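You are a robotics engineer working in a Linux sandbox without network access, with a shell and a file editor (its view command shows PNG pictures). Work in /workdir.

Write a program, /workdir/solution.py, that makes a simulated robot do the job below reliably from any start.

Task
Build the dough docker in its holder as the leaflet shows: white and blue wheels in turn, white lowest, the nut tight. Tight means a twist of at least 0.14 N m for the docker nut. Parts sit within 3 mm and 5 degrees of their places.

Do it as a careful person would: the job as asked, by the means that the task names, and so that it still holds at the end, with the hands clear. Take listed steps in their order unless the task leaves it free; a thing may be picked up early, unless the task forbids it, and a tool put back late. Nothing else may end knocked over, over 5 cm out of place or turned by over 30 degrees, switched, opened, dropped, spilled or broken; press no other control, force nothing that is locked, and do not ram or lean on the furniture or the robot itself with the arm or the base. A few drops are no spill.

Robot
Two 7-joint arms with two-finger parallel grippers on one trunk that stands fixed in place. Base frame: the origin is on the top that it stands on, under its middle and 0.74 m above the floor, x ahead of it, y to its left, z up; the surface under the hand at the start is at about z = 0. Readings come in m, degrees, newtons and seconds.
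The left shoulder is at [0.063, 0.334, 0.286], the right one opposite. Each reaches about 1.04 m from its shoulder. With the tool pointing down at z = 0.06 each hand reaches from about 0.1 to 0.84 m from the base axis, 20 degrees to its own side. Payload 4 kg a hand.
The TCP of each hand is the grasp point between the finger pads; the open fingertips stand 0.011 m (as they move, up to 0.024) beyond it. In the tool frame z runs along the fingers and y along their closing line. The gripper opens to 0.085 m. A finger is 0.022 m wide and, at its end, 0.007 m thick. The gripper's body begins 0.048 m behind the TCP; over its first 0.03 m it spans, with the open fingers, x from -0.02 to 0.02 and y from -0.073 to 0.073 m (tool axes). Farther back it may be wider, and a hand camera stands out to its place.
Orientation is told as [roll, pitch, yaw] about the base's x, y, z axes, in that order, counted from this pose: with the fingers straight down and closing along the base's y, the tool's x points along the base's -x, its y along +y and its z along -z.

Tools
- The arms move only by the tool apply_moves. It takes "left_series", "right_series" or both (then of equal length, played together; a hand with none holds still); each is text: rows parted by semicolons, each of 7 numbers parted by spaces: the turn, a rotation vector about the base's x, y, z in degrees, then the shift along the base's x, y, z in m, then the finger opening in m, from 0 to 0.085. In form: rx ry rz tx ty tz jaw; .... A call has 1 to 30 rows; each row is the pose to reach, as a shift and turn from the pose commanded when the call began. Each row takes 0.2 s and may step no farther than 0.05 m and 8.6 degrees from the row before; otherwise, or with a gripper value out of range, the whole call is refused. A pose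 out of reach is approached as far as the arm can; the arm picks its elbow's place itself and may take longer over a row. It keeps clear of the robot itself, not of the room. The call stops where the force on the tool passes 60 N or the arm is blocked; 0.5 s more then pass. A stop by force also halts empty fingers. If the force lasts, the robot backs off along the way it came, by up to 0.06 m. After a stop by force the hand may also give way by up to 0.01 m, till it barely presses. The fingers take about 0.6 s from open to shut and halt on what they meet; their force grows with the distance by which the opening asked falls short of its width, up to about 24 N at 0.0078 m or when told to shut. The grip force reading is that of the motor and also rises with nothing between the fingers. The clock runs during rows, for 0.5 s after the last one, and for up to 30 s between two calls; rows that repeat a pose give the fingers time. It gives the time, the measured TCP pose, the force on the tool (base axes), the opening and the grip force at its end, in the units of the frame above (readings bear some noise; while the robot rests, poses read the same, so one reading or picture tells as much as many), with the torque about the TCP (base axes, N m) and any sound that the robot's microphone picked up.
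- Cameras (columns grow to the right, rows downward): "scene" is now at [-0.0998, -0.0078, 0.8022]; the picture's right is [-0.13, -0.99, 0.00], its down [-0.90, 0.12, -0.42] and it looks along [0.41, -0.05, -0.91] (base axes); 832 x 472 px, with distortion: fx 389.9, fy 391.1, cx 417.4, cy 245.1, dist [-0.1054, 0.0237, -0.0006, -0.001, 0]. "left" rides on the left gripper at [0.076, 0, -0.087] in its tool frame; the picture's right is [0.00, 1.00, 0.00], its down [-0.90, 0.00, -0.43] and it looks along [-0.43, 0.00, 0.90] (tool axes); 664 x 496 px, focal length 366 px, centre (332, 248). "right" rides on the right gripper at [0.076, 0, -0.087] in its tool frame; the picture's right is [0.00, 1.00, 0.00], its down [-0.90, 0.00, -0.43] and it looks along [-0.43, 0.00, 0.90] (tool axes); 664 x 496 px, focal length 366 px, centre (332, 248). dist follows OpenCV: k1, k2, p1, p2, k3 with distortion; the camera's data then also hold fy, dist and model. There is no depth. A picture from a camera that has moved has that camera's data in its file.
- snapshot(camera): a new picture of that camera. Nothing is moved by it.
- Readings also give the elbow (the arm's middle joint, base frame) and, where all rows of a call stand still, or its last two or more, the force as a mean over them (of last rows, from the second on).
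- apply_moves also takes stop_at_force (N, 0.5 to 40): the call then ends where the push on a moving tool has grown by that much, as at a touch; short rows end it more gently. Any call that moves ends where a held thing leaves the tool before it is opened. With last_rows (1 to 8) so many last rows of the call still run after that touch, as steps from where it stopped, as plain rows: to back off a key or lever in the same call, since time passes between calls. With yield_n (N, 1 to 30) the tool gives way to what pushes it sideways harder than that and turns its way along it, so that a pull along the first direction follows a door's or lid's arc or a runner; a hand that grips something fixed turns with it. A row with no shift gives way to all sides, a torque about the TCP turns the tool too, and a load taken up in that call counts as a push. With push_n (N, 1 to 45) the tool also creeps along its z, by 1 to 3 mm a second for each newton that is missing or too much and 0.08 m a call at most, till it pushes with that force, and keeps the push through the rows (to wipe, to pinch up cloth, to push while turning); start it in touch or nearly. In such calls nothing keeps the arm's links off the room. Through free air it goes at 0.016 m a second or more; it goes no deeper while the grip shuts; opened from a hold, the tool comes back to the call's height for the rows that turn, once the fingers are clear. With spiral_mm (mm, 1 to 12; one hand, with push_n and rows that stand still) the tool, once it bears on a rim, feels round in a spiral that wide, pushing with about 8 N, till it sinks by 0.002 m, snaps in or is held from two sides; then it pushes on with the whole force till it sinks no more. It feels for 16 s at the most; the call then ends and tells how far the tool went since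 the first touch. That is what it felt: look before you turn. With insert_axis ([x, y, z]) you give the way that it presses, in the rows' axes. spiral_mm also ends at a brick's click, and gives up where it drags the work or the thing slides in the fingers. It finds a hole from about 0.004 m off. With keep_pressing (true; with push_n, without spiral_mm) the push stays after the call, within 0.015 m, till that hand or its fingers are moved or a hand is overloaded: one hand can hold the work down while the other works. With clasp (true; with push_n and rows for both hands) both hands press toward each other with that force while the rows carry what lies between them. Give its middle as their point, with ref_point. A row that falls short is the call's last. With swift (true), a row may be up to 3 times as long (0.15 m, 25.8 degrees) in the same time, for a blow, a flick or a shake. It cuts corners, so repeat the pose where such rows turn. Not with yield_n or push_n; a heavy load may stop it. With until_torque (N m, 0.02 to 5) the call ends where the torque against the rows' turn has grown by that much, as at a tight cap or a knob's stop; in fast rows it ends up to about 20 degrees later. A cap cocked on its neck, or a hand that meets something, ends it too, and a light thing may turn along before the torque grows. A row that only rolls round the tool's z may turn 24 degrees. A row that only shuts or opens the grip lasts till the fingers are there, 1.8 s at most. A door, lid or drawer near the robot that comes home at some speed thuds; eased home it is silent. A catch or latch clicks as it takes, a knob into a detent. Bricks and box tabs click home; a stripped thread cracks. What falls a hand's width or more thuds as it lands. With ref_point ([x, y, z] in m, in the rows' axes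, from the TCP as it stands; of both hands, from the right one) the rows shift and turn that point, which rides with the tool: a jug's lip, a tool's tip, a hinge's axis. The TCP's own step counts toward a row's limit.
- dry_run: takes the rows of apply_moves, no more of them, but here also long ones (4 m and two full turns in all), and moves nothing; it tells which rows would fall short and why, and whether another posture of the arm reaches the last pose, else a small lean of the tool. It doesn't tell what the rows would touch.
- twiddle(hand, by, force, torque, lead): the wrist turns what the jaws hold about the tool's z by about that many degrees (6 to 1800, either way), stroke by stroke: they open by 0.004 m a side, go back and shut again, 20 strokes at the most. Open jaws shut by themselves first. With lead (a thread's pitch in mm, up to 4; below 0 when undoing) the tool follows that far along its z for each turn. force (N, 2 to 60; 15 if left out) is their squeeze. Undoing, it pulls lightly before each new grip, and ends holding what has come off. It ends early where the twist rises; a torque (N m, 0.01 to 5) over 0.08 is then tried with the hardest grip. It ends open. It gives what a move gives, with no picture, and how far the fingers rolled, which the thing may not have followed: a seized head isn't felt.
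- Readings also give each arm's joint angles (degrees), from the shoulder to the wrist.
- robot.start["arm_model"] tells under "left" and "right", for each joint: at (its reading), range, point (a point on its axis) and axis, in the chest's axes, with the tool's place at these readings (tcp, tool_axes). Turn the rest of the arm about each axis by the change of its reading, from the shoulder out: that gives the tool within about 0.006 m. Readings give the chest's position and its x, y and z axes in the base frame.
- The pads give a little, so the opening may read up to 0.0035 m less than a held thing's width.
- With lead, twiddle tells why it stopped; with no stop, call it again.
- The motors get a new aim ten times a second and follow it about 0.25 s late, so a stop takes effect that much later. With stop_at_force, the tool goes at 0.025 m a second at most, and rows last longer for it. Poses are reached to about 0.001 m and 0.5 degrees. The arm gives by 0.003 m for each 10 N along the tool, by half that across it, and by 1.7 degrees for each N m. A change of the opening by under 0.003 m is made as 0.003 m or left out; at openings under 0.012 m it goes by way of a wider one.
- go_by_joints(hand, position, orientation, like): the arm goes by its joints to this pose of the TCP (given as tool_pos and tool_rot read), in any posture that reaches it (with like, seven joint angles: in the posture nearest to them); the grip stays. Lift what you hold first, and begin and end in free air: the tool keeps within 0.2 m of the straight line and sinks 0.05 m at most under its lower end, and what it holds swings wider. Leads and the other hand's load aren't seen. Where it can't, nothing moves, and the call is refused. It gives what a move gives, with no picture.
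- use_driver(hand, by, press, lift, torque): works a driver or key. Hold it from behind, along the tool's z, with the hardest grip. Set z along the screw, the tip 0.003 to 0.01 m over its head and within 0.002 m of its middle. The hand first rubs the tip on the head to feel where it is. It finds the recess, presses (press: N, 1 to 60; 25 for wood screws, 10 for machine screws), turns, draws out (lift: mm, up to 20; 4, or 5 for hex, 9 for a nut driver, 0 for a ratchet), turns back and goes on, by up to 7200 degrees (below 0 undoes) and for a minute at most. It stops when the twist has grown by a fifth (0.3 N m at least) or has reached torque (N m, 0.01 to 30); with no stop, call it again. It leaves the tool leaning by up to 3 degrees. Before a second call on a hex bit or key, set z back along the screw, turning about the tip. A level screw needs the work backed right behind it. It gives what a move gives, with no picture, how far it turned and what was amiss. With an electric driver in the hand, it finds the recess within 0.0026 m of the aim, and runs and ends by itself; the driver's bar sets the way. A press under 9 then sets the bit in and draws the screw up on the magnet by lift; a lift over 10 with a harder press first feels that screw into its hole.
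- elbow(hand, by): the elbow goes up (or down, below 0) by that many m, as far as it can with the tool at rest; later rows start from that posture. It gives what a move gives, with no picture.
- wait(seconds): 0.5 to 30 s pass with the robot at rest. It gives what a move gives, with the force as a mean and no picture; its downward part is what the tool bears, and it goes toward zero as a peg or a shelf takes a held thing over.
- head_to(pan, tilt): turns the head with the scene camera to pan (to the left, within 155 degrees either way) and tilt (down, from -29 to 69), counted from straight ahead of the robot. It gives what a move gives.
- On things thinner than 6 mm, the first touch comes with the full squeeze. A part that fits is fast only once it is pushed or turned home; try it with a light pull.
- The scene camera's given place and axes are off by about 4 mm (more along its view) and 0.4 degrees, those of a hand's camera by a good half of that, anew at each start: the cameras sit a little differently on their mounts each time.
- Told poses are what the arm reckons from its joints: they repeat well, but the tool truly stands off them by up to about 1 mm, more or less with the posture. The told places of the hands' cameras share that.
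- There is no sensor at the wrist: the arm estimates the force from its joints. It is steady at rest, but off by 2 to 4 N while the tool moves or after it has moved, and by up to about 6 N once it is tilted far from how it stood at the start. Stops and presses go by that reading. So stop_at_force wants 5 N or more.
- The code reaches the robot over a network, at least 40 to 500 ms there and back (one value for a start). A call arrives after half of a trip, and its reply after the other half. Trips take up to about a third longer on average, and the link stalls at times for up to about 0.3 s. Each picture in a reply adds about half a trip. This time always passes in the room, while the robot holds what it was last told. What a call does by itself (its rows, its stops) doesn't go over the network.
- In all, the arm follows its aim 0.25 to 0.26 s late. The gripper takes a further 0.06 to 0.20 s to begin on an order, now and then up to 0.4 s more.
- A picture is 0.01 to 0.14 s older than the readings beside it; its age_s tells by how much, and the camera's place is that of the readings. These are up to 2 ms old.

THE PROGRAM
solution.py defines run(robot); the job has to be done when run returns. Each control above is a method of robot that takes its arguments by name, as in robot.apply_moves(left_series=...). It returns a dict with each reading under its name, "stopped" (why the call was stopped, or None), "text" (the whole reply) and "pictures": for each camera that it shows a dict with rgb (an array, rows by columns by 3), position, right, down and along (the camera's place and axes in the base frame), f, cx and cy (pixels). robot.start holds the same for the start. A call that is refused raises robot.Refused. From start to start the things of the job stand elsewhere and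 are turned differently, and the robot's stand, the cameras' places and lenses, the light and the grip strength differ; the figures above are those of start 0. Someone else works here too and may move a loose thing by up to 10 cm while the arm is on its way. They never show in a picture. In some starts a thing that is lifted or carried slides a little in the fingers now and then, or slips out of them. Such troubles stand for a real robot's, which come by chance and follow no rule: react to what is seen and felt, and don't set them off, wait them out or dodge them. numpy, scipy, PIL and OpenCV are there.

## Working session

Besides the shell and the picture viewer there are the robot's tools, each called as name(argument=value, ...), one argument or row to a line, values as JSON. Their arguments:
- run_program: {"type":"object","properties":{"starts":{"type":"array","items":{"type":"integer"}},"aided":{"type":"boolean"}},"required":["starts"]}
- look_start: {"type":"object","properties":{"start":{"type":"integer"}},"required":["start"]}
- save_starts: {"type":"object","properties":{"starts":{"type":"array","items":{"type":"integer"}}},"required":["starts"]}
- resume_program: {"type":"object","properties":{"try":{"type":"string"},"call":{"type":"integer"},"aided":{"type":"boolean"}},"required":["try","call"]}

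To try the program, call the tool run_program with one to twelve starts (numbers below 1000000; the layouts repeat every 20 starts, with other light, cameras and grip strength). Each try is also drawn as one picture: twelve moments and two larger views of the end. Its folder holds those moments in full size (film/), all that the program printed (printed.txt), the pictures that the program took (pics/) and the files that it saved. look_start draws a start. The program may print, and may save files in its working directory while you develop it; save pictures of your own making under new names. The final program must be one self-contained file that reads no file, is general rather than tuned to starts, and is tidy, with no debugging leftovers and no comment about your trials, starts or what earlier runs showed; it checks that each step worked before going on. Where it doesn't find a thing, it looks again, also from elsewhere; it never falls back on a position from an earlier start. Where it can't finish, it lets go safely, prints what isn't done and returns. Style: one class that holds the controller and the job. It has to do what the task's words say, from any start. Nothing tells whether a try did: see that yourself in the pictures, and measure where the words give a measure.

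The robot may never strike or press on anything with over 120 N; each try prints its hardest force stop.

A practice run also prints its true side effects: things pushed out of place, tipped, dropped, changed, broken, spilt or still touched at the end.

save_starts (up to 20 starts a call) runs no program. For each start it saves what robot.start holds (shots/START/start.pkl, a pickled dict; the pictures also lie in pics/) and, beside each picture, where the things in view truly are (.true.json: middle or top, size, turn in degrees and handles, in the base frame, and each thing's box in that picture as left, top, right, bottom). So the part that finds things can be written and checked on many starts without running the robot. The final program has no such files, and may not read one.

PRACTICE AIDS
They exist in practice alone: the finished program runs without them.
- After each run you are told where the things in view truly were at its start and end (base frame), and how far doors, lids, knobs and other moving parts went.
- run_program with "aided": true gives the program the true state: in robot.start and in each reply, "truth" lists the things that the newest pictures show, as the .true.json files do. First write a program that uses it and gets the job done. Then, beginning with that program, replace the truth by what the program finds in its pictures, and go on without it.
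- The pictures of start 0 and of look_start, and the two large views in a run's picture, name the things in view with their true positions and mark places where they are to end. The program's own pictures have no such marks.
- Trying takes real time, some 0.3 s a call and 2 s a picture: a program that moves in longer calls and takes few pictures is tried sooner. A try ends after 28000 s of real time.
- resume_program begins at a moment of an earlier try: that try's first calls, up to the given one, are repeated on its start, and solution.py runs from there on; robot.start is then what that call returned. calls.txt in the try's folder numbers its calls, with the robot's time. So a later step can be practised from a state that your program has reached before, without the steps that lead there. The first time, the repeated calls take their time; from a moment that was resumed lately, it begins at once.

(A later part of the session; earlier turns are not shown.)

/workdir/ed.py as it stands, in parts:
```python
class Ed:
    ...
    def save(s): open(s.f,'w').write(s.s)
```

View /workdir/runs/021_start13415/film.png

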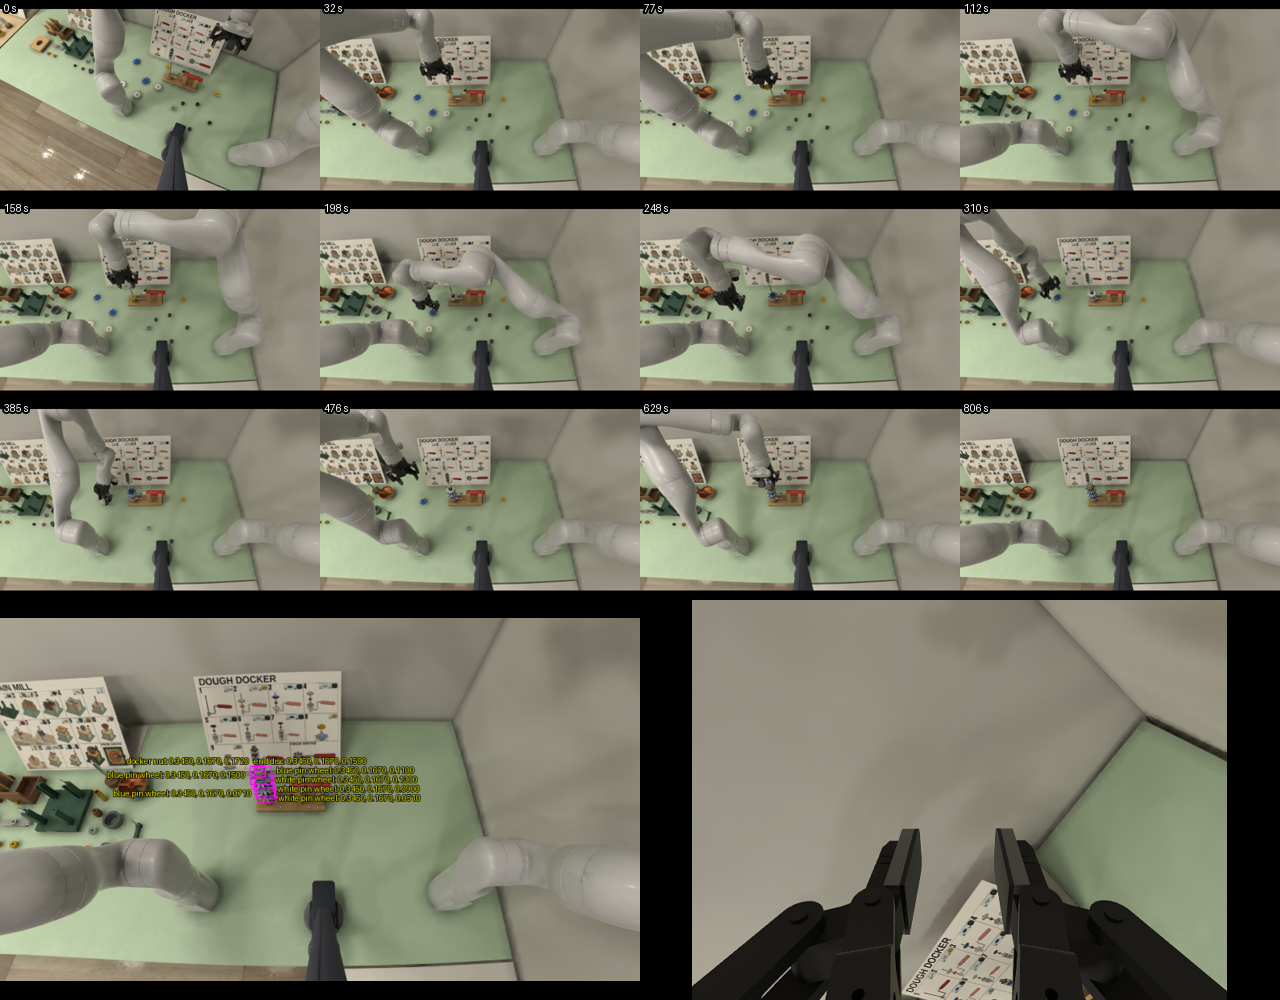

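```bash
cd /workdir && for d in runs/021_*; do echo "$d: $(ls $d/pics | grep scene | grep png | tr '\n' ' ')"; done; ls runs/021_start13415/pics | head -20; ls runs/021_start13415/pics | wc -l
```

```text
runs/021_start13415: 000_scene.png 005_scene.png 
runs/021_start14516: 000_scene.png 005_scene.png 
runs/021_start15617: 000_scene.png 005_scene.png 
runs/021_start16718: 000_scene.png 005_scene.png 
runs/021_start17819: 000_scene.png 005_scene.png 
runs/021_start18920: 000_scene.png 005_scene.png 
runs/021_start20021: 000_scene.png 005_scene.png 300_scene.png 
runs/021_start21124: 000_scene.png 005_scene.png 
runs/021_start22226: 000_scene.png 005_scene.png 
runs/021_start23327: 000_scene.png 005_scene.png 
runs/021_start24430: 000_scene.png 005_scene.png 
runs/021_start25532: 000_scene.png 005_scene.png 
000_left.json
000_left.png
000_right.json
000_right.png
000_scene.json
000_scene.png
005_scene.json
005_scene.png
009_left.json
009_left.png
011_left.json
011_left.png
015_left.json
015_left.png
017_left.json
017_left.png
021_left.json
021_left.png
023_left.json
023_left.png
162
```

```bash
cd /workdir && ls runs/021_start20021/pics | grep png | tr '\n' ' '; echo; sed -n 180,260p runs/021_start20021/calls.txt | tr '\n' ';'; echo; for d in runs/021_*; do echo "$d: $(ls $d/pics | grep -c png) pics, twiddle $(grep -c twiddle $d/calls.txt), first twiddle at $(grep -m1 twiddle $d/calls.txt)"; done
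```

```text
000_left.png 000_right.png 000_scene.png 005_scene.png 009_left.png 011_left.png 015_left.png 017_left.png 021_left.png 023_left.png 027_left.png 031_left.png 036_left.png 044_left.png 048_left.png 051_left.png 056_left.png 065_left.png 069_left.png 072_left.png 077_left.png 086_left.png 089_left.png 093_left.png 097_left.png 106_left.png 109_left.png 113_left.png 118_left.png 126_left.png 130_left.png 133_left.png 139_left.png 147_left.png 150_left.png 153_left.png 159_left.png 167_left.png 170_left.png 173_left.png 179_left.png 187_left.png 190_left.png 193_left.png 199_left.png 206_left.png 210_left.png 213_left.png 218_left.png 226_left.png 229_left.png 233_left.png 239_left.png 245_right.png 247_right.png 250_right.png 252_right.png 255_right.png 258_right.png 261_right.png 264_right.png 270_right.png 277_right.png 282_left.png 285_left.png 290_left.png 298_left.png 300_scene.png 303_left.png 306_left.png 311_left.png 319_left.png 322_left.png 325_left.png 330_left.png 
180 282.8 s snapshot;181 284.3 s apply_moves;182 285.9 s apply_moves;183 286.0 s snapshot;184 287.9 s apply_moves;185 290.1 s apply_moves;186 292.3 s go_by_joints;187 293.1 s apply_moves;188 293.2 s snapshot;189 295.4 s apply_moves;190 297.8 s apply_moves;191 300.2 s apply_moves;192 301.5 s apply_moves;193 302.7 s apply_moves;194 303.5 s apply_moves;195 303.6 s snapshot;196 310.5 s go_by_joints;197 312.3 s apply_moves;198 312.4 s snapshot;199 314.2 s apply_moves;200 315.8 s apply_moves;201 315.9 s snapshot;202 317.1 s apply_moves;203 320.3 s apply_moves;204 330.1 s go_by_joints;205 332.0 s apply_moves;206 332.1 s snapshot;207 335.0 s apply_moves;208 339.3 s go_by_joints;209 350.3 s go_by_joints;210 351.1 s apply_moves;211 351.2 s snapshot;212 353.7 s apply_moves;213 353.8 s snapshot;214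 359.5 s go_by_joints;215 360.3 s apply_moves;216 360.4 s snapshot;217 362.6 s apply_moves;218 362.7 s snapshot;219 367.9 s go_by_joints;220 368.7 s apply_moves;221 368.8 s snapshot;222 371.2 s apply_moves;223 371.3 s snapshot;224 380.2 s go_by_joints;225 382.0 s apply_moves;226 382.1 s snapshot;227 383.6 s apply_moves;228 385.2 s apply_moves;229 385.3 s snapshot;230 386.7 s apply_moves;231 388.9 s apply_moves;232 391.9 s go_by_joints;233 392.7 s apply_moves;234 392.8 s snapshot;235 394.1 s apply_moves;236 396.5 s apply_moves;237 398.5 s apply_moves;238 399.5 s apply_moves;239 400.7 s apply_moves;240 401.6 s apply_moves;241 401.6 s snapshot;242 405.0 s go_by_joints;243 407.8 s go_by_joints;244 409.8 s apply_moves;245 409.9 s snapshot;246 411.4 s apply_moves;247 413.0 s apply_moves;248 413.1 s snapshot;249 415.0 s apply_moves;250 417.2 s apply_moves;251 421.2 s go_by_joints;252 422.0 s apply_moves;253 422.1 s snapshot;254 424.1 s apply_moves;255 426.5 s apply_moves;256 428.1 s apply_moves;257 429.3 s apply_moves;258 430.5 s apply_moves;259 431.4 s apply_moves;260 431.4 s snapshot;
runs/021_start13415: 81 pics, twiddle 9, first twiddle at 324 573.2 s twiddle
runs/021_start14516: 72 pics, twiddle 9, first twiddle at 286 548.5 s twiddle
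runs/021_start15617: 74 pics, twiddle 9, first twiddle at 297 567.8 s twiddle
runs/021_start16718: 74 pics, twiddle 9, first twiddle at 302 540.0 s twiddle
runs/021_start17819: 75 pics, twiddle 9, first twiddle at 306 587.2 s twiddle
runs/021_start18920: 71 pics, twiddle 9, first twiddle at 287 537.6 s twiddle
runs/021_start20021: 75 pics, twiddle 9, first twiddle at 299 504.0 s twiddle
runs/021_start21124: 73 pics, twiddle 9, first twiddle at 287 464.2 s twiddle
runs/021_start22226: 72 pics, twiddle 9, first twiddle at 287 466.9 s twiddle
runs/021_start23327: 73 pics, twiddle 9, first twiddle at 292 567.6 s twiddle
runs/021_start24430: 71 pics, twiddle 10, first twiddle at 285 505.4 s twiddle
runs/021_start25532: 72 pics, twiddle 9, first twiddle at 285 470.7 s twiddle
```

```bash
cd /workdir && sed -n 260,302p runs/021_start20021/calls.txt | tr '\n' ';'; python - <<'E'
from PIL import Image, ImageDraw
d='runs/021_start20021/pics/'
names=['277_right','282_left','285_left','290_left','298_left','300_scene','303_left','306_left','311_left','319_left','322_left','325_left']
W,H=440,330
im=Image.new('RGB',(4*W,3*H))
for i,n in enumerate(names):
    p=Image.open(d+n+'.png').convert('RGB').resize((W,H))
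    ImageDraw.Draw(p).text((5,5),n,fill=(255,0,0))
    im.paste(p,((i%4)*W,(i//4)*H))
im.save('m_20021.png')
E
```

```text
260 431.4 s snapshot;261 434.6 s go_by_joints;262 434.6 s snapshot;263 439.9 s go_by_joints;264 441.8 s apply_moves;265 441.9 s snapshot;266 443.2 s apply_moves;267 444.9 s apply_moves;268 445.0 s snapshot;269 446.6 s apply_moves;270 448.6 s apply_moves;271 450.4 s go_by_joints;272 451.2 s apply_moves;273 451.3 s snapshot;274 452.6 s apply_moves;275 455.0 s apply_moves;276 456.2 s apply_moves;277 457.4 s apply_moves;278 458.4 s apply_moves;279 459.2 s apply_moves;280 459.4 s snapshot;281 461.5 s go_by_joints;282 463.3 s apply_moves;283 463.4 s snapshot;284 464.8 s apply_moves;285 466.4 s apply_moves;286 466.5 s snapshot;287 467.9 s apply_moves;288 469.9 s apply_moves;289 471.9 s go_by_joints;290 472.8 s apply_moves;291 472.9 s snapshot;292 474.1 s apply_moves;293 476.5 s apply_moves;294 477.9 s apply_moves;295 479.2 s apply_moves;296 480.4 s apply_moves;297 481.9 s apply_moves;298 482.8 s apply_moves;299 504.0 s twiddle;300 504.8 s apply_moves;301 506.1 s apply_moves;302 527.2 s twiddle;
```

View /workdir/m_20021.png

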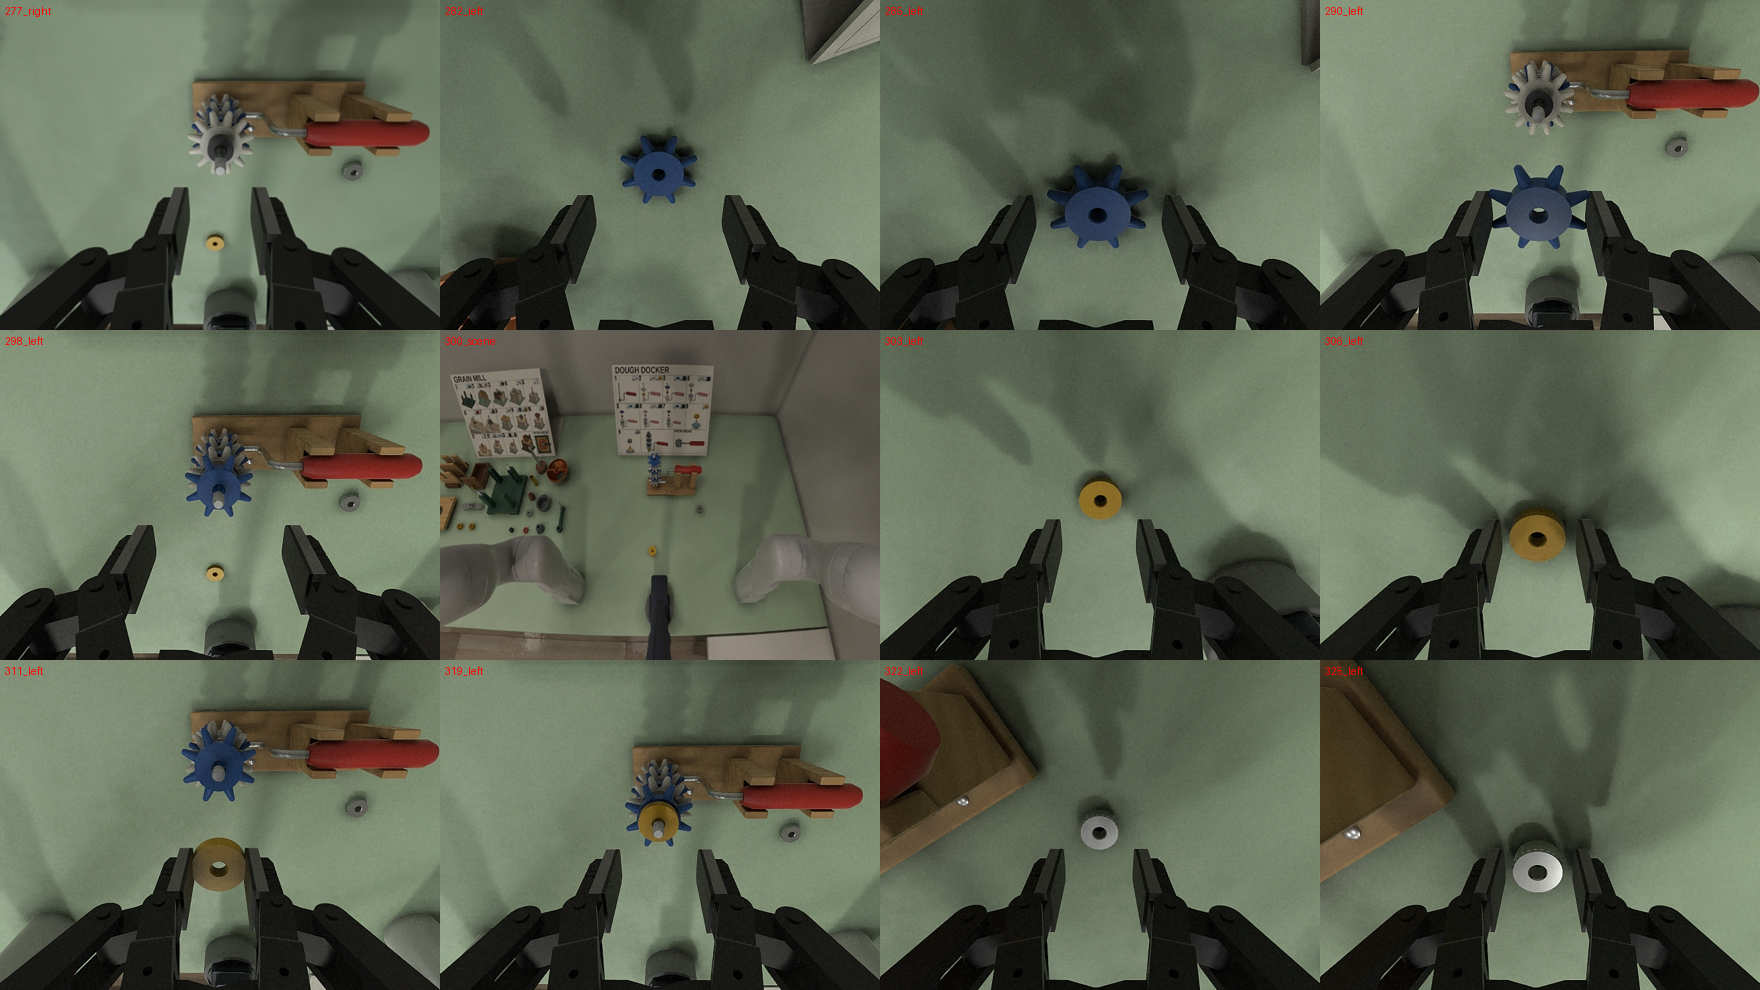

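```bash
cd /workdir && echo 17819; sed -n '300,$p' runs/021_start17819/calls.txt | tr '\n' ';'; echo; echo 13415; sed -n '318,$p' runs/021_start13415/calls.txt | tr '\n' ';'; python - <<'E'
from PIL import Image, ImageDraw
import glob,os
d='runs/021_start13415/pics/'
names=sorted(os.path.basename(f) for f in glob.glob(d+'*.png'))[10:]
W,H=200,150
cols=10
im=Image.new('RGB',(cols*W,((len(names)+cols-1)//cols)*H))
for i,n in enumerate(names):
    p=Image.open(d+n).convert('RGB').resize((W,H))
    ImageDraw.Draw(p).text((5,5),n[:-4],fill=(255,0,0))
    im.paste(p,((i%cols)*W,(i//cols)*H))
im.save('m_13415.png')
E
```

```text
17819
300 559.1 s apply_moves;301 560.2 s apply_moves;302 561.7 s apply_moves;303 563.1 s apply_moves;304 564.8 s apply_moves;305 565.7 s apply_moves;306 587.2 s twiddle;307 588.2 s apply_moves;308 589.4 s apply_moves;309 610.9 s twiddle;310 611.8 s apply_moves;311 613.1 s apply_moves;312 643.3 s twiddle;313 644.3 s apply_moves;314 645.5 s apply_moves;315 676.5 s twiddle;316 677.5 s apply_moves;317 678.8 s apply_moves;318 700.1 s twiddle;319 701.1 s apply_moves;320 702.2 s apply_moves;321 732.1 s twiddle;322 733.0 s apply_moves;323 734.4 s apply_moves;324 765.4 s twiddle;325 766.4 s apply_moves;326 767.7 s apply_moves;327 781.7 s twiddle;328 782.6 s apply_moves;329 784.0 s apply_moves;330 796.9 s twiddle;331 797.8 s apply_moves;332 799.1 s apply_moves;333 800.4 s wait;334 801.3 s apply_moves;335 802.6 s wait;336 803.5 s apply_moves;337 804.8 s wait;338 805.7 s apply_moves;339 807.0 s wait;340 807.9 s apply_moves;341 809.1 s wait;342 810.1 s apply_moves;343 811.3 s wait;344 812.3 s apply_moves;345 813.5 s wait;346 814.5 s apply_moves;347 815.7 s wait;348 816.6 s apply_moves;349 817.9 s wait;350 818.8 s apply_moves;351 820.0 s wait;352 821.0 s apply_moves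;353 822.2 s wait;354 823.1 s apply_moves;355 824.4 s wait;356 825.4 s apply_moves;357 826.6 s wait;358 827.5 s apply_moves;359 828.8 s wait;360 829.7 s apply_moves;361 830.9 s wait;362 832.1 s apply_moves;363 833.0 s apply_moves;364 834.2 s apply_moves;365 837.4 s go_by_joints;
13415
318 544.7 s apply_moves;319 545.8 s apply_moves;320 547.1 s apply_moves;321 548.3 s apply_moves;322 549.7 s apply_moves;323 550.5 s apply_moves;324 573.2 s twiddle;325 574.1 s apply_moves;326 575.3 s apply_moves;327 596.6 s twiddle;328 597.5 s apply_moves;329 598.8 s apply_moves;330 628.9 s twiddle;331 629.8 s apply_moves;332 630.8 s apply_moves;333 662.0 s twiddle;334 662.9 s apply_moves;335 664.1 s apply_moves;336 685.5 s twiddle;337 686.5 s apply_moves;338 687.8 s apply_moves;339 717.9 s twiddle;340 718.7 s apply_moves;341 719.8 s apply_moves;342 750.7 s twiddle;343 751.6 s apply_moves;344 752.8 s apply_moves;345 768.2 s twiddle;346 769.1 s apply_moves;347 770.3 s apply_moves;348 781.6 s twiddle;349 782.5 s apply_moves;350 783.7 s apply_moves;351 784.9 s wait;352 785.8 s apply_moves;353 786.9 s wait;354 787.8 s apply_moves;355 788.9 s wait;356 789.8 s apply_moves;357 791.0 s wait;358 791.9 s apply_moves;359 793.0 s wait;360 793.9 s apply_moves;361 795.1 s wait;362 795.9 s apply_moves;363 797.0 s wait;364 797.9 s apply_moves;365 799.1 s wait;366 800.1 s apply_moves;367 801.0 s apply_moves;368 802.1 s apply_moves;369 806.2 s go_by_joints;
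```

View /workdir/m_13415.png

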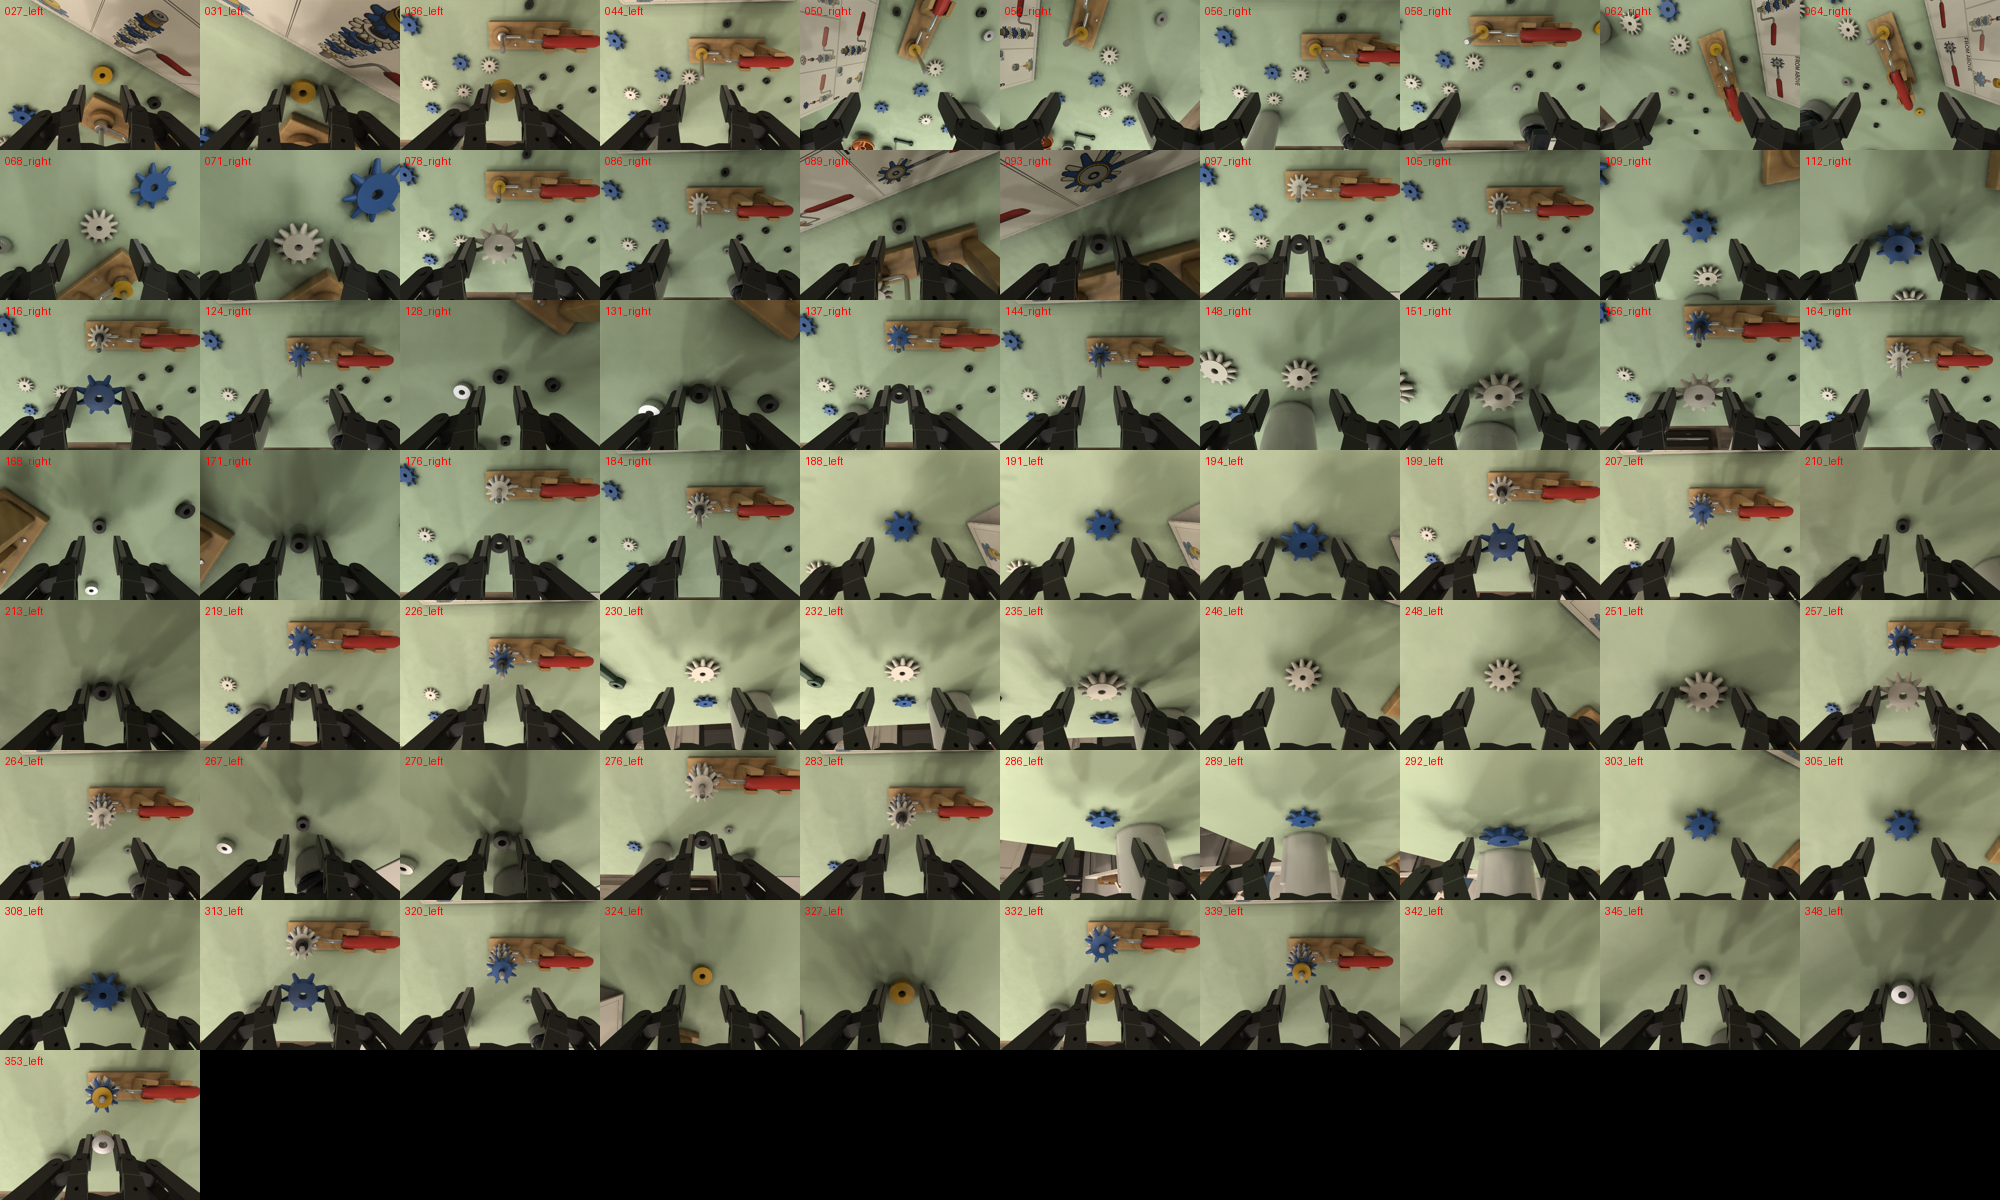

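run_program(
  starts=[26602,27703,28805,29908,31009,32111,33213,34314,35404,36515,37606,38712],
)

```text
start 26602: the program ran to its end; ended at 702 s after 333 calls; force stops 0; side effects: none; picture: runs/022_start26602/film.png
truly, at the start (base frame, m): end disc middle [0.231, -0.125, 0.004], turned 168.0 degrees; white pin wheel middle [0.273, -0.298, 0.005], turned -177.0 degrees; wheel spacer middle [0.256, -0.211, 0.005], turned -136.0 degrees; blue pin wheel middle [0.222, -0.039, 0.005], turned 111.0 degrees; wheel spacer middle [0.412, -0.166, 0.005], turned -38.0 degrees; white pin wheel middle [0.371, 0.066, 0.005], turned -44.0 degrees; wheel spacer middle [0.181, -0.221, 0.005], turned 178.0 degrees; blue pin wheel middle [0.02, 0.156, 0.005], turned -166.0 degrees; wheel spacer middle [0.426, -0.282, 0.005], turned 139.0 degrees; white pin wheel middle [0.203, 0.264, 0.005], turned 34.0 degrees; wheel spacer middle [0.099, -0.197, 0.005], turned 120.0 degrees; blue pin wheel middle [0.275, 0.102, 0.005], turned 11.0 degrees; end disc middle [0.424, -0.013, 0.004], turned 70.0 degrees; docker nut middle [0.365, -0.325, 0.006], turned 97.0 degrees; leaflet middle [0.564, -0.052, 0.133], turned -90.0 degrees; docker frame middle [0.345, -0.122, 0.097], turned -90.0 degrees
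truly, at the end (base frame, m): white pin wheel middle [0.345, -0.033, 0.13], turned 165.0 degrees; blue pin wheel middle [0.345, -0.032, 0.071], turned 108.0 degrees; white pin wheel middle [0.345, -0.032, 0.051], turned -72.0 degrees; blue pin wheel middle [0.345, -0.033, 0.15], turned 157.0 degrees; white pin wheel middle [0.346, -0.033, 0.09], turned -14.0 degrees; wheel spacer middle [0.345, -0.033, 0.14], turned 102.0 degrees; blue pin wheel middle [0.345, -0.032, 0.11], turned 22.0 degrees; end disc middle [0.345, -0.032, 0.159], turned 109.0 degrees; docker nut middle [0.345, -0.032, 0.172], turned 177.0 degrees
The dough docker is built; its nut withstands 0.21 N m.

start 27703: the program ran to its end; ended at 744 s after 349 calls; force stops 0; side effects: none; picture: runs/022_start27703/film.png
truly, at the start (base frame, m): end disc middle [0.115, -0.081, 0.004], turned -34.0 degrees; white pin wheel middle [0.297, 0.005, 0.005], turned -77.0 degrees; wheel spacer middle [0.079, -0.2, 0.005], turned -56.0 degrees; blue pin wheel middle [0.413, -0.136, 0.005], turned -113.0 degrees; wheel spacer middle [0.244, -0.19, 0.005], turned 96.0 degrees; white pin wheel middle [0.263, 0.116, 0.005], turned 46.0 degrees; wheel spacer middle [0.283, -0.306, 0.005], turned 15.0 degrees; blue pin wheel middle [0.103, 0.168, 0.005], turned 31.0 degrees; wheel spacer middle [0.162, -0.24, 0.005], turned 54.0 degrees; white pin wheel middle [0.395, 0.055, 0.005], turned -10.0 degrees; wheel spacer middle [0.243, -0.064, 0.005], turned 60.0 degrees; blue pin wheel middle [0.399, 0.15, 0.005], turned 121.0 degrees; end disc middle [0.222, -0.365, 0.004], turned -124.0 degrees; docker nut middle [0.369, -0.434, 0.006], turned 89.0 degrees; leaflet middle [0.564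, -0.152, 0.133], turned -90.0 degrees; docker frame middle [0.345, -0.222, 0.097], turned -90.0 degrees
truly, at the end (base frame, m): white pin wheel middle [0.345, -0.133, 0.051], turned -105.0 degrees; blue pin wheel middle [0.345, -0.132, 0.071], turned -116.0 degrees; white pin wheel middle [0.345, -0.133, 0.13], turned 14.0 degrees; blue pin wheel middle [0.345, -0.133, 0.15], turned -23.0 degrees; white pin wheel middle [0.345, -0.132, 0.09], turned -45.0 degrees; blue pin wheel middle [0.345, -0.133, 0.11], turned 68.0 degrees; end disc middle [0.345, -0.133, 0.159], turned -72.0 degrees; docker nut middle [0.345, -0.133, 0.172], turned 159.0 degrees
The dough docker is built; its nut withstands 0.19 N m.

start 28805: the program ran to its end; ended at 700 s after 344 calls; force stops 0; side effects: none; picture: runs/022_start28805/film.png
truly, at the start (base frame, m): end disc middle [0.247, -0.001, 0.004], turned -90.0 degrees; white pin wheel middle [0.356, 0.371, 0.005], turned -83.0 degrees; wheel spacer middle [0.308, -0.068, 0.005], turned 166.0 degrees; blue pin wheel middle [0.463, 0.098, 0.005], turned -134.0 degrees; wheel spacer middle [0.257, 0.422, 0.005], turned -162.0 degrees; white pin wheel middle [0.309, 0.27, 0.005], turned -151.0 degrees; wheel spacer middle [0.279, -0.215, 0.005], turned 12.0 degrees; blue pin wheel middle [0.466, 0.402, 0.005], turned -119.0 degrees; wheel spacer middle [0.212, 0.155, 0.005], turned -13.0 degrees; white pin wheel middle [0.211, 0.277, 0.005], turned -98.0 degrees; wheel spacer middle [0.187, 0.028, 0.005], turned 135.0 degrees; blue pin wheel middle [0.462, 0.278, 0.005], turned -161.0 degrees; end disc middle [0.111, -0.021, 0.004], turned 42.0 degrees; docker nut middle [0.337, 0.142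, 0.006], turned 92.0 degrees; docker frame middle [0.395, 0.028, 0.097], turned -90.0 degrees; leaflet middle [0.614, 0.098, 0.133], turned -90.0 degrees
truly, at the end (base frame, m): white pin wheel middle [0.395, 0.117, 0.09], turned -133.0 degrees; blue pin wheel middle [0.395, 0.117, 0.071], turned -153.0 degrees; white pin wheel middle [0.395, 0.117, 0.051], turned -166.0 degrees; blue pin wheel middle [0.395, 0.117, 0.15], turned -155.0 degrees; white pin wheel middle [0.395, 0.117, 0.13], turned -105.0 degrees; blue pin wheel middle [0.395, 0.117, 0.11], turned 159.0 degrees; end disc middle [0.395, 0.117, 0.159], turned 41.0 degrees; docker nut middle [0.395, 0.117, 0.172], turned 142.0 degrees
The dough docker is built; its nut withstands 0.24 N m.

start 29908: the program ran to its end; ended at 731 s after 335 calls; force stops 0; side effects: none; picture: runs/022_start29908/film.png
truly, at the start (base frame, m): end disc middle [0.302, 0.144, 0.004], turned -129.0 degrees; white pin wheel middle [0.15, -0.045, 0.005], turned 161.0 degrees; wheel spacer middle [0.402, 0.016, 0.005], turned 2.0 degrees; blue pin wheel middle [0.223, 0.221, 0.005], turned -163.0 degrees; wheel spacer middle [0.209, -0.368, 0.005], turned 93.0 degrees; white pin wheel middle [0.212, 0.085, 0.005], turned 108.0 degrees; wheel spacer middle [0.273, -0.008, 0.005], turned -124.0 degrees; blue pin wheel middle [0.075, 0.111, 0.005], turned -116.0 degrees; wheel spacer middle [0.112, -0.121, 0.005], turned 145.0 degrees; white pin wheel middle [0.23, -0.145, 0.005], turned -74.0 degrees; wheel spacer middle [0.406, -0.114, 0.005], turned -127.0 degrees; blue pin wheel middle [0.398, 0.242, 0.005], turned -52.0 degrees; end disc middle [0.091, -0.205, 0.004], turned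 -85.0 degrees; docker nut middle [0.191, -0.226, 0.006], turned -70.0 degrees; docker frame middle [0.345, -0.122, 0.097], turned -90.0 degrees; leaflet middle [0.572, -0.126, 0.133], turned -90.0 degrees
truly, at the end (base frame, m): white pin wheel middle [0.345, -0.033, 0.09], turned 134.0 degrees; blue pin wheel middle [0.345, -0.032, 0.071], turned -153.0 degrees; white pin wheel middle [0.345, -0.033, 0.051], turned 74.0 degrees; blue pin wheel middle [0.346, -0.033, 0.15], turned -159.0 degrees; white pin wheel middle [0.345, -0.033, 0.13], turned -16.0 degrees; blue pin wheel middle [0.346, -0.033, 0.11], turned -114.0 degrees; end disc middle [0.346, -0.033, 0.159], turned -123.0 degrees; docker nut middle [0.345, -0.033, 0.172], turned -71.0 degrees
The dough docker is built; its nut withstands 0.20 N m.

start 31009: the program ran to its end; ended at 759 s after 354 calls; force stops 0; side effects: none; picture: runs/022_start31009/film.png
truly, at the start (base frame, m): end disc middle [0.109, -0.101, 0.004], turned -146.0 degrees; white pin wheel middle [0.189, 0.236, 0.005], turned -9.0 degrees; wheel spacer middle [0.003, 0.149, 0.005], turned -62.0 degrees; blue pin wheel middle [0.167, -0.024, 0.005], turned 138.0 degrees; wheel spacer middle [0.254, 0.064, 0.005], turned -85.0 degrees; white pin wheel middle [0.33, 0.307, 0.005], turned -19.0 degrees; wheel spacer middle [0.429, -0.153, 0.005], turned 116.0 degrees; blue pin wheel middle [0.166, 0.365, 0.005], turned -177.0 degrees; wheel spacer middle [0.362, 0.147, 0.005], turned -119.0 degrees; white pin wheel middle [0.281, 0.208, 0.005], turned 38.0 degrees; wheel spacer middle [0.25, -0.158, 0.005], turned -34.0 degrees; blue pin wheel middle [0.465, 0.332, 0.005], turned -102.0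 degrees; end disc middle [0.406, 0.218, 0.004], turned -119.0 degrees; docker nut middle [0.151, 0.147, 0.006], turned 24.0 degrees; docker frame middle [0.345, -0.022, 0.097], turned -90.0 degrees; leaflet middle [0.565, 0.066, 0.133], turned -88.0 degrees
truly, at the end (base frame, m): end disc middle [0.345, 0.068, 0.159], turned -145.0 degrees; white pin wheel middle [0.345, 0.068, 0.13], turned -46.0 degrees; blue pin wheel middle [0.345, 0.068, 0.071], turned 158.0 degrees; white pin wheel middle [0.345, 0.067, 0.09], turned -47.0 degrees; blue pin wheel middle [0.345, 0.068, 0.15], turned -154.0 degrees; white pin wheel middle [0.345, 0.067, 0.051], turned 15.0 degrees; blue pin wheel middle [0.345, 0.068, 0.11], turned 159.0 degrees; docker nut middle [0.345, 0.068, 0.172], turned 22.0 degrees
The dough docker is built; its nut withstands 0.20 N m.

start 32111: the program ran to its end; ended at 767 s after 375 calls; force stops 0; side effects: none; picture: runs/022_start32111/film.png
truly, at the start (base frame, m): end disc middle [0.41, -0.072, 0.004], turned -87.0 degrees; white pin wheel middle [0.129, 0.159, 0.005], turned 165.0 degrees; blue pin wheel middle [0.274, -0.11, 0.005], turned 147.0 degrees; wheel spacer middle [0.411, -0.125, 0.005], turned 147.0 degrees; white pin wheel middle [0.376, 0.015, 0.005], turned -20.0 degrees; wheel spacer middle [0.277, -0.293, 0.005], turned -178.0 degrees; blue pin wheel middle [0.23, 0.153, 0.005], turned -146.0 degrees; wheel spacer middle [0.298, -0.426, 0.005], turned -148.0 degrees; white pin wheel middle [0.278, 0.004, 0.005], turned -28.0 degrees; wheel spacer middle [0.105, -0.163, 0.005], turned -99.0 degrees; blue pin wheel middle [0.387, 0.121, 0.005], turned 124.0 degrees; end disc middle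 [0.273, -0.363, 0.004], turned -122.0 degrees; docker nut middle [0.248, -0.199, 0.006], turned -170.0 degrees; leaflet middle [0.555, -0.193, 0.133], turned -93.0 degrees; docker frame middle [0.345, -0.222, 0.097], turned -90.0 degrees
truly, at the end (base frame, m): white pin wheel middle [0.346, -0.133, 0.13], turned 160.0 degrees; blue pin wheel middle [0.345, -0.132, 0.071], turned -27.0 degrees; white pin wheel middle [0.346, -0.132, 0.09], turned -6.0 degrees; blue pin wheel middle [0.346, -0.133, 0.15], turned 111.0 degrees; white pin wheel middle [0.346, -0.133, 0.051], turned -43.0 degrees; blue pin wheel middle [0.346, -0.133, 0.11], turned 117.0 degrees; end disc middle [0.345, -0.133, 0.159], turned -112.0 degrees; docker nut middle [0.345, -0.133, 0.172], turned -110.0 degrees
The dough docker is built; its nut withstands 0.22 N m.

start 33213: the program ran to its end; ended at 735 s after 333 calls; force stops 0; side effects: none; picture: runs/022_start33213/film.png
truly, at the start (base frame, m): end disc middle [0.285, -0.214, 0.004], turned 66.0 degrees; white pin wheel middle [0.086, 0.176, 0.005], turned 111.0 degrees; wheel spacer middle [0.481, 0.157, 0.005], turned -144.0 degrees; blue pin wheel middle [0.342, 0.26, 0.005], turned -90.0 degrees; wheel spacer middle [0.343, 0.019, 0.005], turned -151.0 degrees; white pin wheel middle [0.47, 0.084, 0.005], turned 172.0 degrees; wheel spacer middle [0.411, -0.125, 0.005], turned -158.0 degrees; blue pin wheel middle [0.274, 0.005, 0.005], turned -71.0 degrees; wheel spacer middle [0.216, 0.139, 0.005], turned 154.0 degrees; white pin wheel middle [0.466, 0.243, 0.005], turned -151.0 degrees; wheel spacer middle [0.341, 0.192, 0.005], turned 136.0 degrees; blue pin wheel middle [0.455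, 0.409, 0.005], turned -12.0 degrees; end disc middle [0.317, 0.09, 0.004], turned 70.0 degrees; docker nut middle [0.124, -0.049, 0.006], turned 15.0 degrees; docker frame middle [0.395, 0.028, 0.097], turned -90.0 degrees; leaflet middle [0.618, 0.02, 0.133], turned -90.0 degrees
truly, at the end (base frame, m): end disc middle [0.396, 0.117, 0.159], turned 142.0 degrees; white pin wheel middle [0.395, 0.118, 0.13], turned 75.0 degrees; blue pin wheel middle [0.396, 0.117, 0.071], turned -115.0 degrees; white pin wheel middle [0.396, 0.118, 0.051], turned 169.0 degrees; blue pin wheel middle [0.395, 0.118, 0.11], turned -23.0 degrees; white pin wheel middle [0.395, 0.117, 0.09], turned -164.0 degrees; blue pin wheel middle [0.395, 0.118, 0.15], turned -24.0 degrees; docker nut middle [0.395, 0.117, 0.172], turned 86.0 degrees
The dough docker is built; its nut withstands 0.25 N m.

start 34314: the program ran to its end; ended at 764 s after 373 calls; force stops 0; side effects: none; picture: runs/022_start34314/film.png
truly, at the start (base frame, m): end disc middle [0.176, 0.243, 0.004], turned -38.0 degrees; white pin wheel middle [0.156, -0.112, 0.005], turned 144.0 degrees; wheel spacer middle [0.145, 0.183, 0.005], turned 39.0 degrees; blue pin wheel middle [0.364, 0.209, 0.005], turned -91.0 degrees; wheel spacer middle [0.19, 0.296, 0.005], turned -27.0 degrees; white pin wheel middle [0.365, 0.341, 0.005], turned -36.0 degrees; wheel spacer middle [0.069, -0.212, 0.005], turned 50.0 degrees; blue pin wheel middle [0.179, 0.397, 0.005], turned -4.0 degrees; wheel spacer middle [0.258, 0.167, 0.005], turned -57.0 degrees; white pin wheel middle [0.135, -0.003, 0.005], turned 9.0 degrees; wheel spacer middle [0.263, 0.056, 0.005], turned 35.0 degrees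; blue pin wheel middle [0.413, 0.12, 0.005], turned -91.0 degrees; end disc middle [0.212, 0.05, 0.004], turned 4.0 degrees; docker nut middle [0.23, -0.122, 0.006], turned 173.0 degrees; docker frame middle [0.345, -0.022, 0.097], turned -90.0 degrees; leaflet middle [0.566, 0.05, 0.133], turned -89.0 degrees
truly, at the end (base frame, m): end disc middle [0.345, 0.068, 0.159], turned -45.0 degrees; white pin wheel middle [0.345, 0.068, 0.09], turned 166.0 degrees; wheel spacer middle [0.346, 0.068, 0.12], turned -9.0 degrees; blue pin wheel middle [0.345, 0.068, 0.11], turned -112.0 degrees; wheel spacer middle [0.346, 0.068, 0.14], turned -45.0 degrees; white pin wheel middle [0.345, 0.067, 0.051], turned -45.0 degrees; blue pin wheel middle [0.346, 0.068, 0.15], turned 27.0 degrees; white pin wheel middle [0.346, 0.068, 0.13], turned -45.0 degrees; blue pin wheel middle [0.345, 0.068, 0.071], turned -113.0 degrees; docker nut middle [0.345, 0.068, 0.172], turned -157.0 degrees
The dough docker is built; its nut withstands 0.23 N m.

start 35404: the program ran to its end; ended at 776 s after 340 calls; force stops 0; side effects: none; picture: runs/022_start35404/film.png
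truly, at the start (base frame, m): end disc middle [0.158, -0.126, 0.004], turned 110.0 degrees; white pin wheel middle [0.363, 0.141, 0.005], turned 133.0 degrees; wheel spacer middle [0.488, 0.045, 0.005], turned 93.0 degrees; blue pin wheel middle [0.273, -0.025, 0.005], turned -3.0 degrees; wheel spacer middle [0.455, -0.045, 0.005], turned -124.0 degrees; white pin wheel middle [0.465, 0.117, 0.005], turned -92.0 degrees; wheel spacer middle [0.317, -0.266, 0.005], turned 126.0 degrees; blue pin wheel middle [0.141, 0.202, 0.005], turned -155.0 degrees; wheel spacer middle [0.235, -0.189, 0.005], turned 14.0 degrees; white pin wheel middle [0.279, -0.116, 0.005], turned 131.0 degrees; wheel spacer middle [0.22, -0.263, 0.005], turned -74.0 degrees; blue pin wheel middle [0.365, 0.28, 0.005], turned -172.0 degrees; end disc middle [0.258, 0.16, 0.004], turned 98.0 degrees; docker nut middle [0.341, -0.209, 0.006], turned 46.0 degrees; docker frame middle [0.395, -0.072, 0.097], turned -90.0 degrees; leaflet middle [0.62, 0.011, 0.133], turned -91.0 degrees
truly, at the end (base frame, m): white pin wheel middle [0.396, 0.018, 0.09], turned 105.0 degrees; blue pin wheel middle [0.395, 0.017, 0.071], turned -24.0 degrees; wheel spacer middle [0.396, 0.018, 0.14], turned -123.0 degrees; white pin wheel middle [0.395, 0.017, 0.051], turned -101.0 degrees; blue pin wheel middle [0.396, 0.017, 0.15], turned 156.0 degrees; white pin wheel middle [0.396, 0.018, 0.13], turned 165.0 degrees; blue pin wheel middle [0.395, 0.017, 0.11], turned 67.0 degrees; end disc middle [0.396, 0.017, 0.159], turned 84.0 degrees; docker nut middle [0.395, 0.018, 0.172], turned 46.0 degrees
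The dough docker is built; its nut withstands 0.27 N m.

start 36515: the program ran to its end; ended at 736 s after 355 calls; force stops 0; side effects: none; picture: runs/022_start36515/film.png
truly, at the start (base frame, m): end disc middle [0.417, 0.208, 0.004], turned -169.0 degrees; white pin wheel middle [0.16, 0.298, 0.005], turned 6.0 degrees; wheel spacer middle [0.417, 0.101, 0.005], turned -104.0 degrees; blue pin wheel middle [0.265, 0.292, 0.005], turned 146.0 degrees; wheel spacer middle [0.093, -0.054, 0.005], turned 180.0 degrees; white pin wheel middle [0.189, 0.414, 0.005], turned -102.0 degrees; wheel spacer middle [0.247, -0.048, 0.005], turned 15.0 degrees; wheel spacer middle [0.17, -0.145, 0.005], turned 131.0 degrees; white pin wheel middle [0.257, 0.204, 0.005], turned 90.0 degrees; wheel spacer middle [0.218, 0.032, 0.005], turned -47.0 degrees; blue pin wheel middle [0.371, 0.41, 0.005], turned 169.0 degrees; end disc middle [0.354, -0.138, 0.004], turned -29.0 degrees; docker nut middle [0.168, 0.071, 0.006], turned -75.0 degrees; docker frame middle [0.345, 0.078, 0.097], turned -90.0 degrees; leaflet middle [0.559, 0.155, 0.133], turned -89.0 degrees; copper hopper middle [0.39, 0.608, 0.022], turned -90.0 degrees
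truly, at the end (base frame, m): white pin wheel middle [0.346, 0.168, 0.09], turned 15.0 degrees; blue pin wheel middle [0.345, 0.167, 0.071], turned 159.0 degrees; white pin wheel middle [0.345, 0.168, 0.13], turned -165.0 degrees; blue pin wheel middle [0.345, 0.168, 0.15], turned -113.0 degrees; white pin wheel middle [0.345, 0.167, 0.051], turned -46.0 degrees; blue pin wheel middle [0.345, 0.168, 0.11], turned 113.0 degrees; end disc middle [0.345, 0.168, 0.159], turned -36.0 degrees; docker nut middle [0.345, 0.168, 0.172], turned -15.0 degrees
The dough docker is built; its nut withstands 0.28 N m.

start 37606: the program ran to its end; ended at 692 s after 339 calls; force stops 0; side effects: none; picture: runs/022_start37606/film.png
truly, at the start (base frame, m): end disc middle [0.359, -0.272, 0.004], turned -124.0 degrees; white pin wheel middle [0.107, -0.188, 0.005], turned -86.0 degrees; wheel spacer middle [0.033, 0.107, 0.005], turned -17.0 degrees; blue pin wheel middle [0.249, 0.099, 0.005], turned 179.0 degrees; wheel spacer middle [0.19, 0.084, 0.005], turned -65.0 degrees; white pin wheel middle [0.36, -0.021, 0.005], turned -91.0 degrees; wheel spacer middle [0.251, 0.043, 0.005], turned -75.0 degrees; blue pin wheel middle [0.125, 0.138, 0.005], turned 110.0 degrees; wheel spacer middle [0.311, 0.039, 0.005], turned -107.0 degrees; white pin wheel middle [0.288, 0.251, 0.005], turned 148.0 degrees; wheel spacer middle [0.139, -0.282, 0.005], turned 135.0 degrees; blue pin wheel middle [0.196, -0.032, 0.005], turned 157.0 degrees; end disc middle [0.087, 0.04, 0.004], turned 61.0 degrees; docker nut middle [0.193, -0.135, 0.006], turned 178.0 degrees; docker frame middle [0.295, -0.122, 0.097], turned -90.0 degrees; leaflet middle [0.518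, -0.037, 0.133], turned -89.0 degrees
truly, at the end (base frame, m): white pin wheel middle [0.295, -0.032, 0.13], turned -103.0 degrees; blue pin wheel middle [0.295, -0.032, 0.11], turned 157.0 degrees; white pin wheel middle [0.295, -0.033, 0.051], turned -74.0 degrees; blue pin wheel middle [0.295, -0.032, 0.15], turned 69.0 degrees; white pin wheel middle [0.295, -0.032, 0.09], turned 144.0 degrees; blue pin wheel middle [0.295, -0.032, 0.071], turned 156.0 degrees; end disc middle [0.296, -0.032, 0.159], turned 22.0 degrees; docker nut middle [0.295, -0.032, 0.172], turned -122.0 degrees
The dough docker is built; its nut withstands 0.25 N m.

start 38712: the program ran to its end; ended at 864 s after 398 calls; force stops 0; side effects: none; picture: runs/022_start38712/film.png
truly, at the start (base frame, m): end disc middle [0.473, -0.107, 0.004], turned 11.0 degrees; white pin wheel middle [0.183, 0.301, 0.005], turned -59.0 degrees; wheel spacer middle [0.45, 0.129, 0.005], turned -161.0 degrees; blue pin wheel middle [0.468, -0.035, 0.005], turned -81.0 degrees; wheel spacer middle [0.252, -0.057, 0.005], turned -23.0 degrees; white pin wheel middle [0.3, 0.199, 0.005], turned -56.0 degrees; wheel spacer middle [0.193, -0.113, 0.005], turned 106.0 degrees; blue pin wheel middle [0.157, 0.102, 0.005], turned 30.0 degrees; wheel spacer middle [0.412, -0.237, 0.005], turned 176.0 degrees; white pin wheel middle [0.348, 0.112, 0.005], turned 96.0 degrees; wheel spacer middle [0.328, -0.19, 0.005], turned 69.0 degrees; blue pin wheel middle [0.467, 0.269, 0.005], turned -53.0 degrees; end disc middle [0.239, -0.223, 0.004], turned -19.0 degrees; docker nut middle [0.228, 0.01, 0.006], turned 167.0 degrees; docker frame middle [0.395, -0.072, 0.097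], turned -90.0 degrees; leaflet middle [0.614, -0.002, 0.133], turned -90.0 degrees
truly, at the end (base frame, m): end disc middle [0.395, 0.017, 0.159], turned -19.0 degrees; white pin wheel middle [0.395, 0.018, 0.13], turned -135.0 degrees; blue pin wheel middle [0.395, 0.018, 0.071], turned -67.0 degrees; white pin wheel middle [0.395, 0.017, 0.09], turned -75.0 degrees; blue pin wheel middle [0.396, 0.017, 0.15], turned 23.0 degrees; white pin wheel middle [0.395, 0.017, 0.051], turned 95.0 degrees; blue pin wheel middle [0.395, 0.017, 0.11], turned -112.0 degrees; docker nut middle [0.395, 0.017, 0.172], turned -160.0 degrees
The dough docker is built; its nut withstands 0.22 N m.
```

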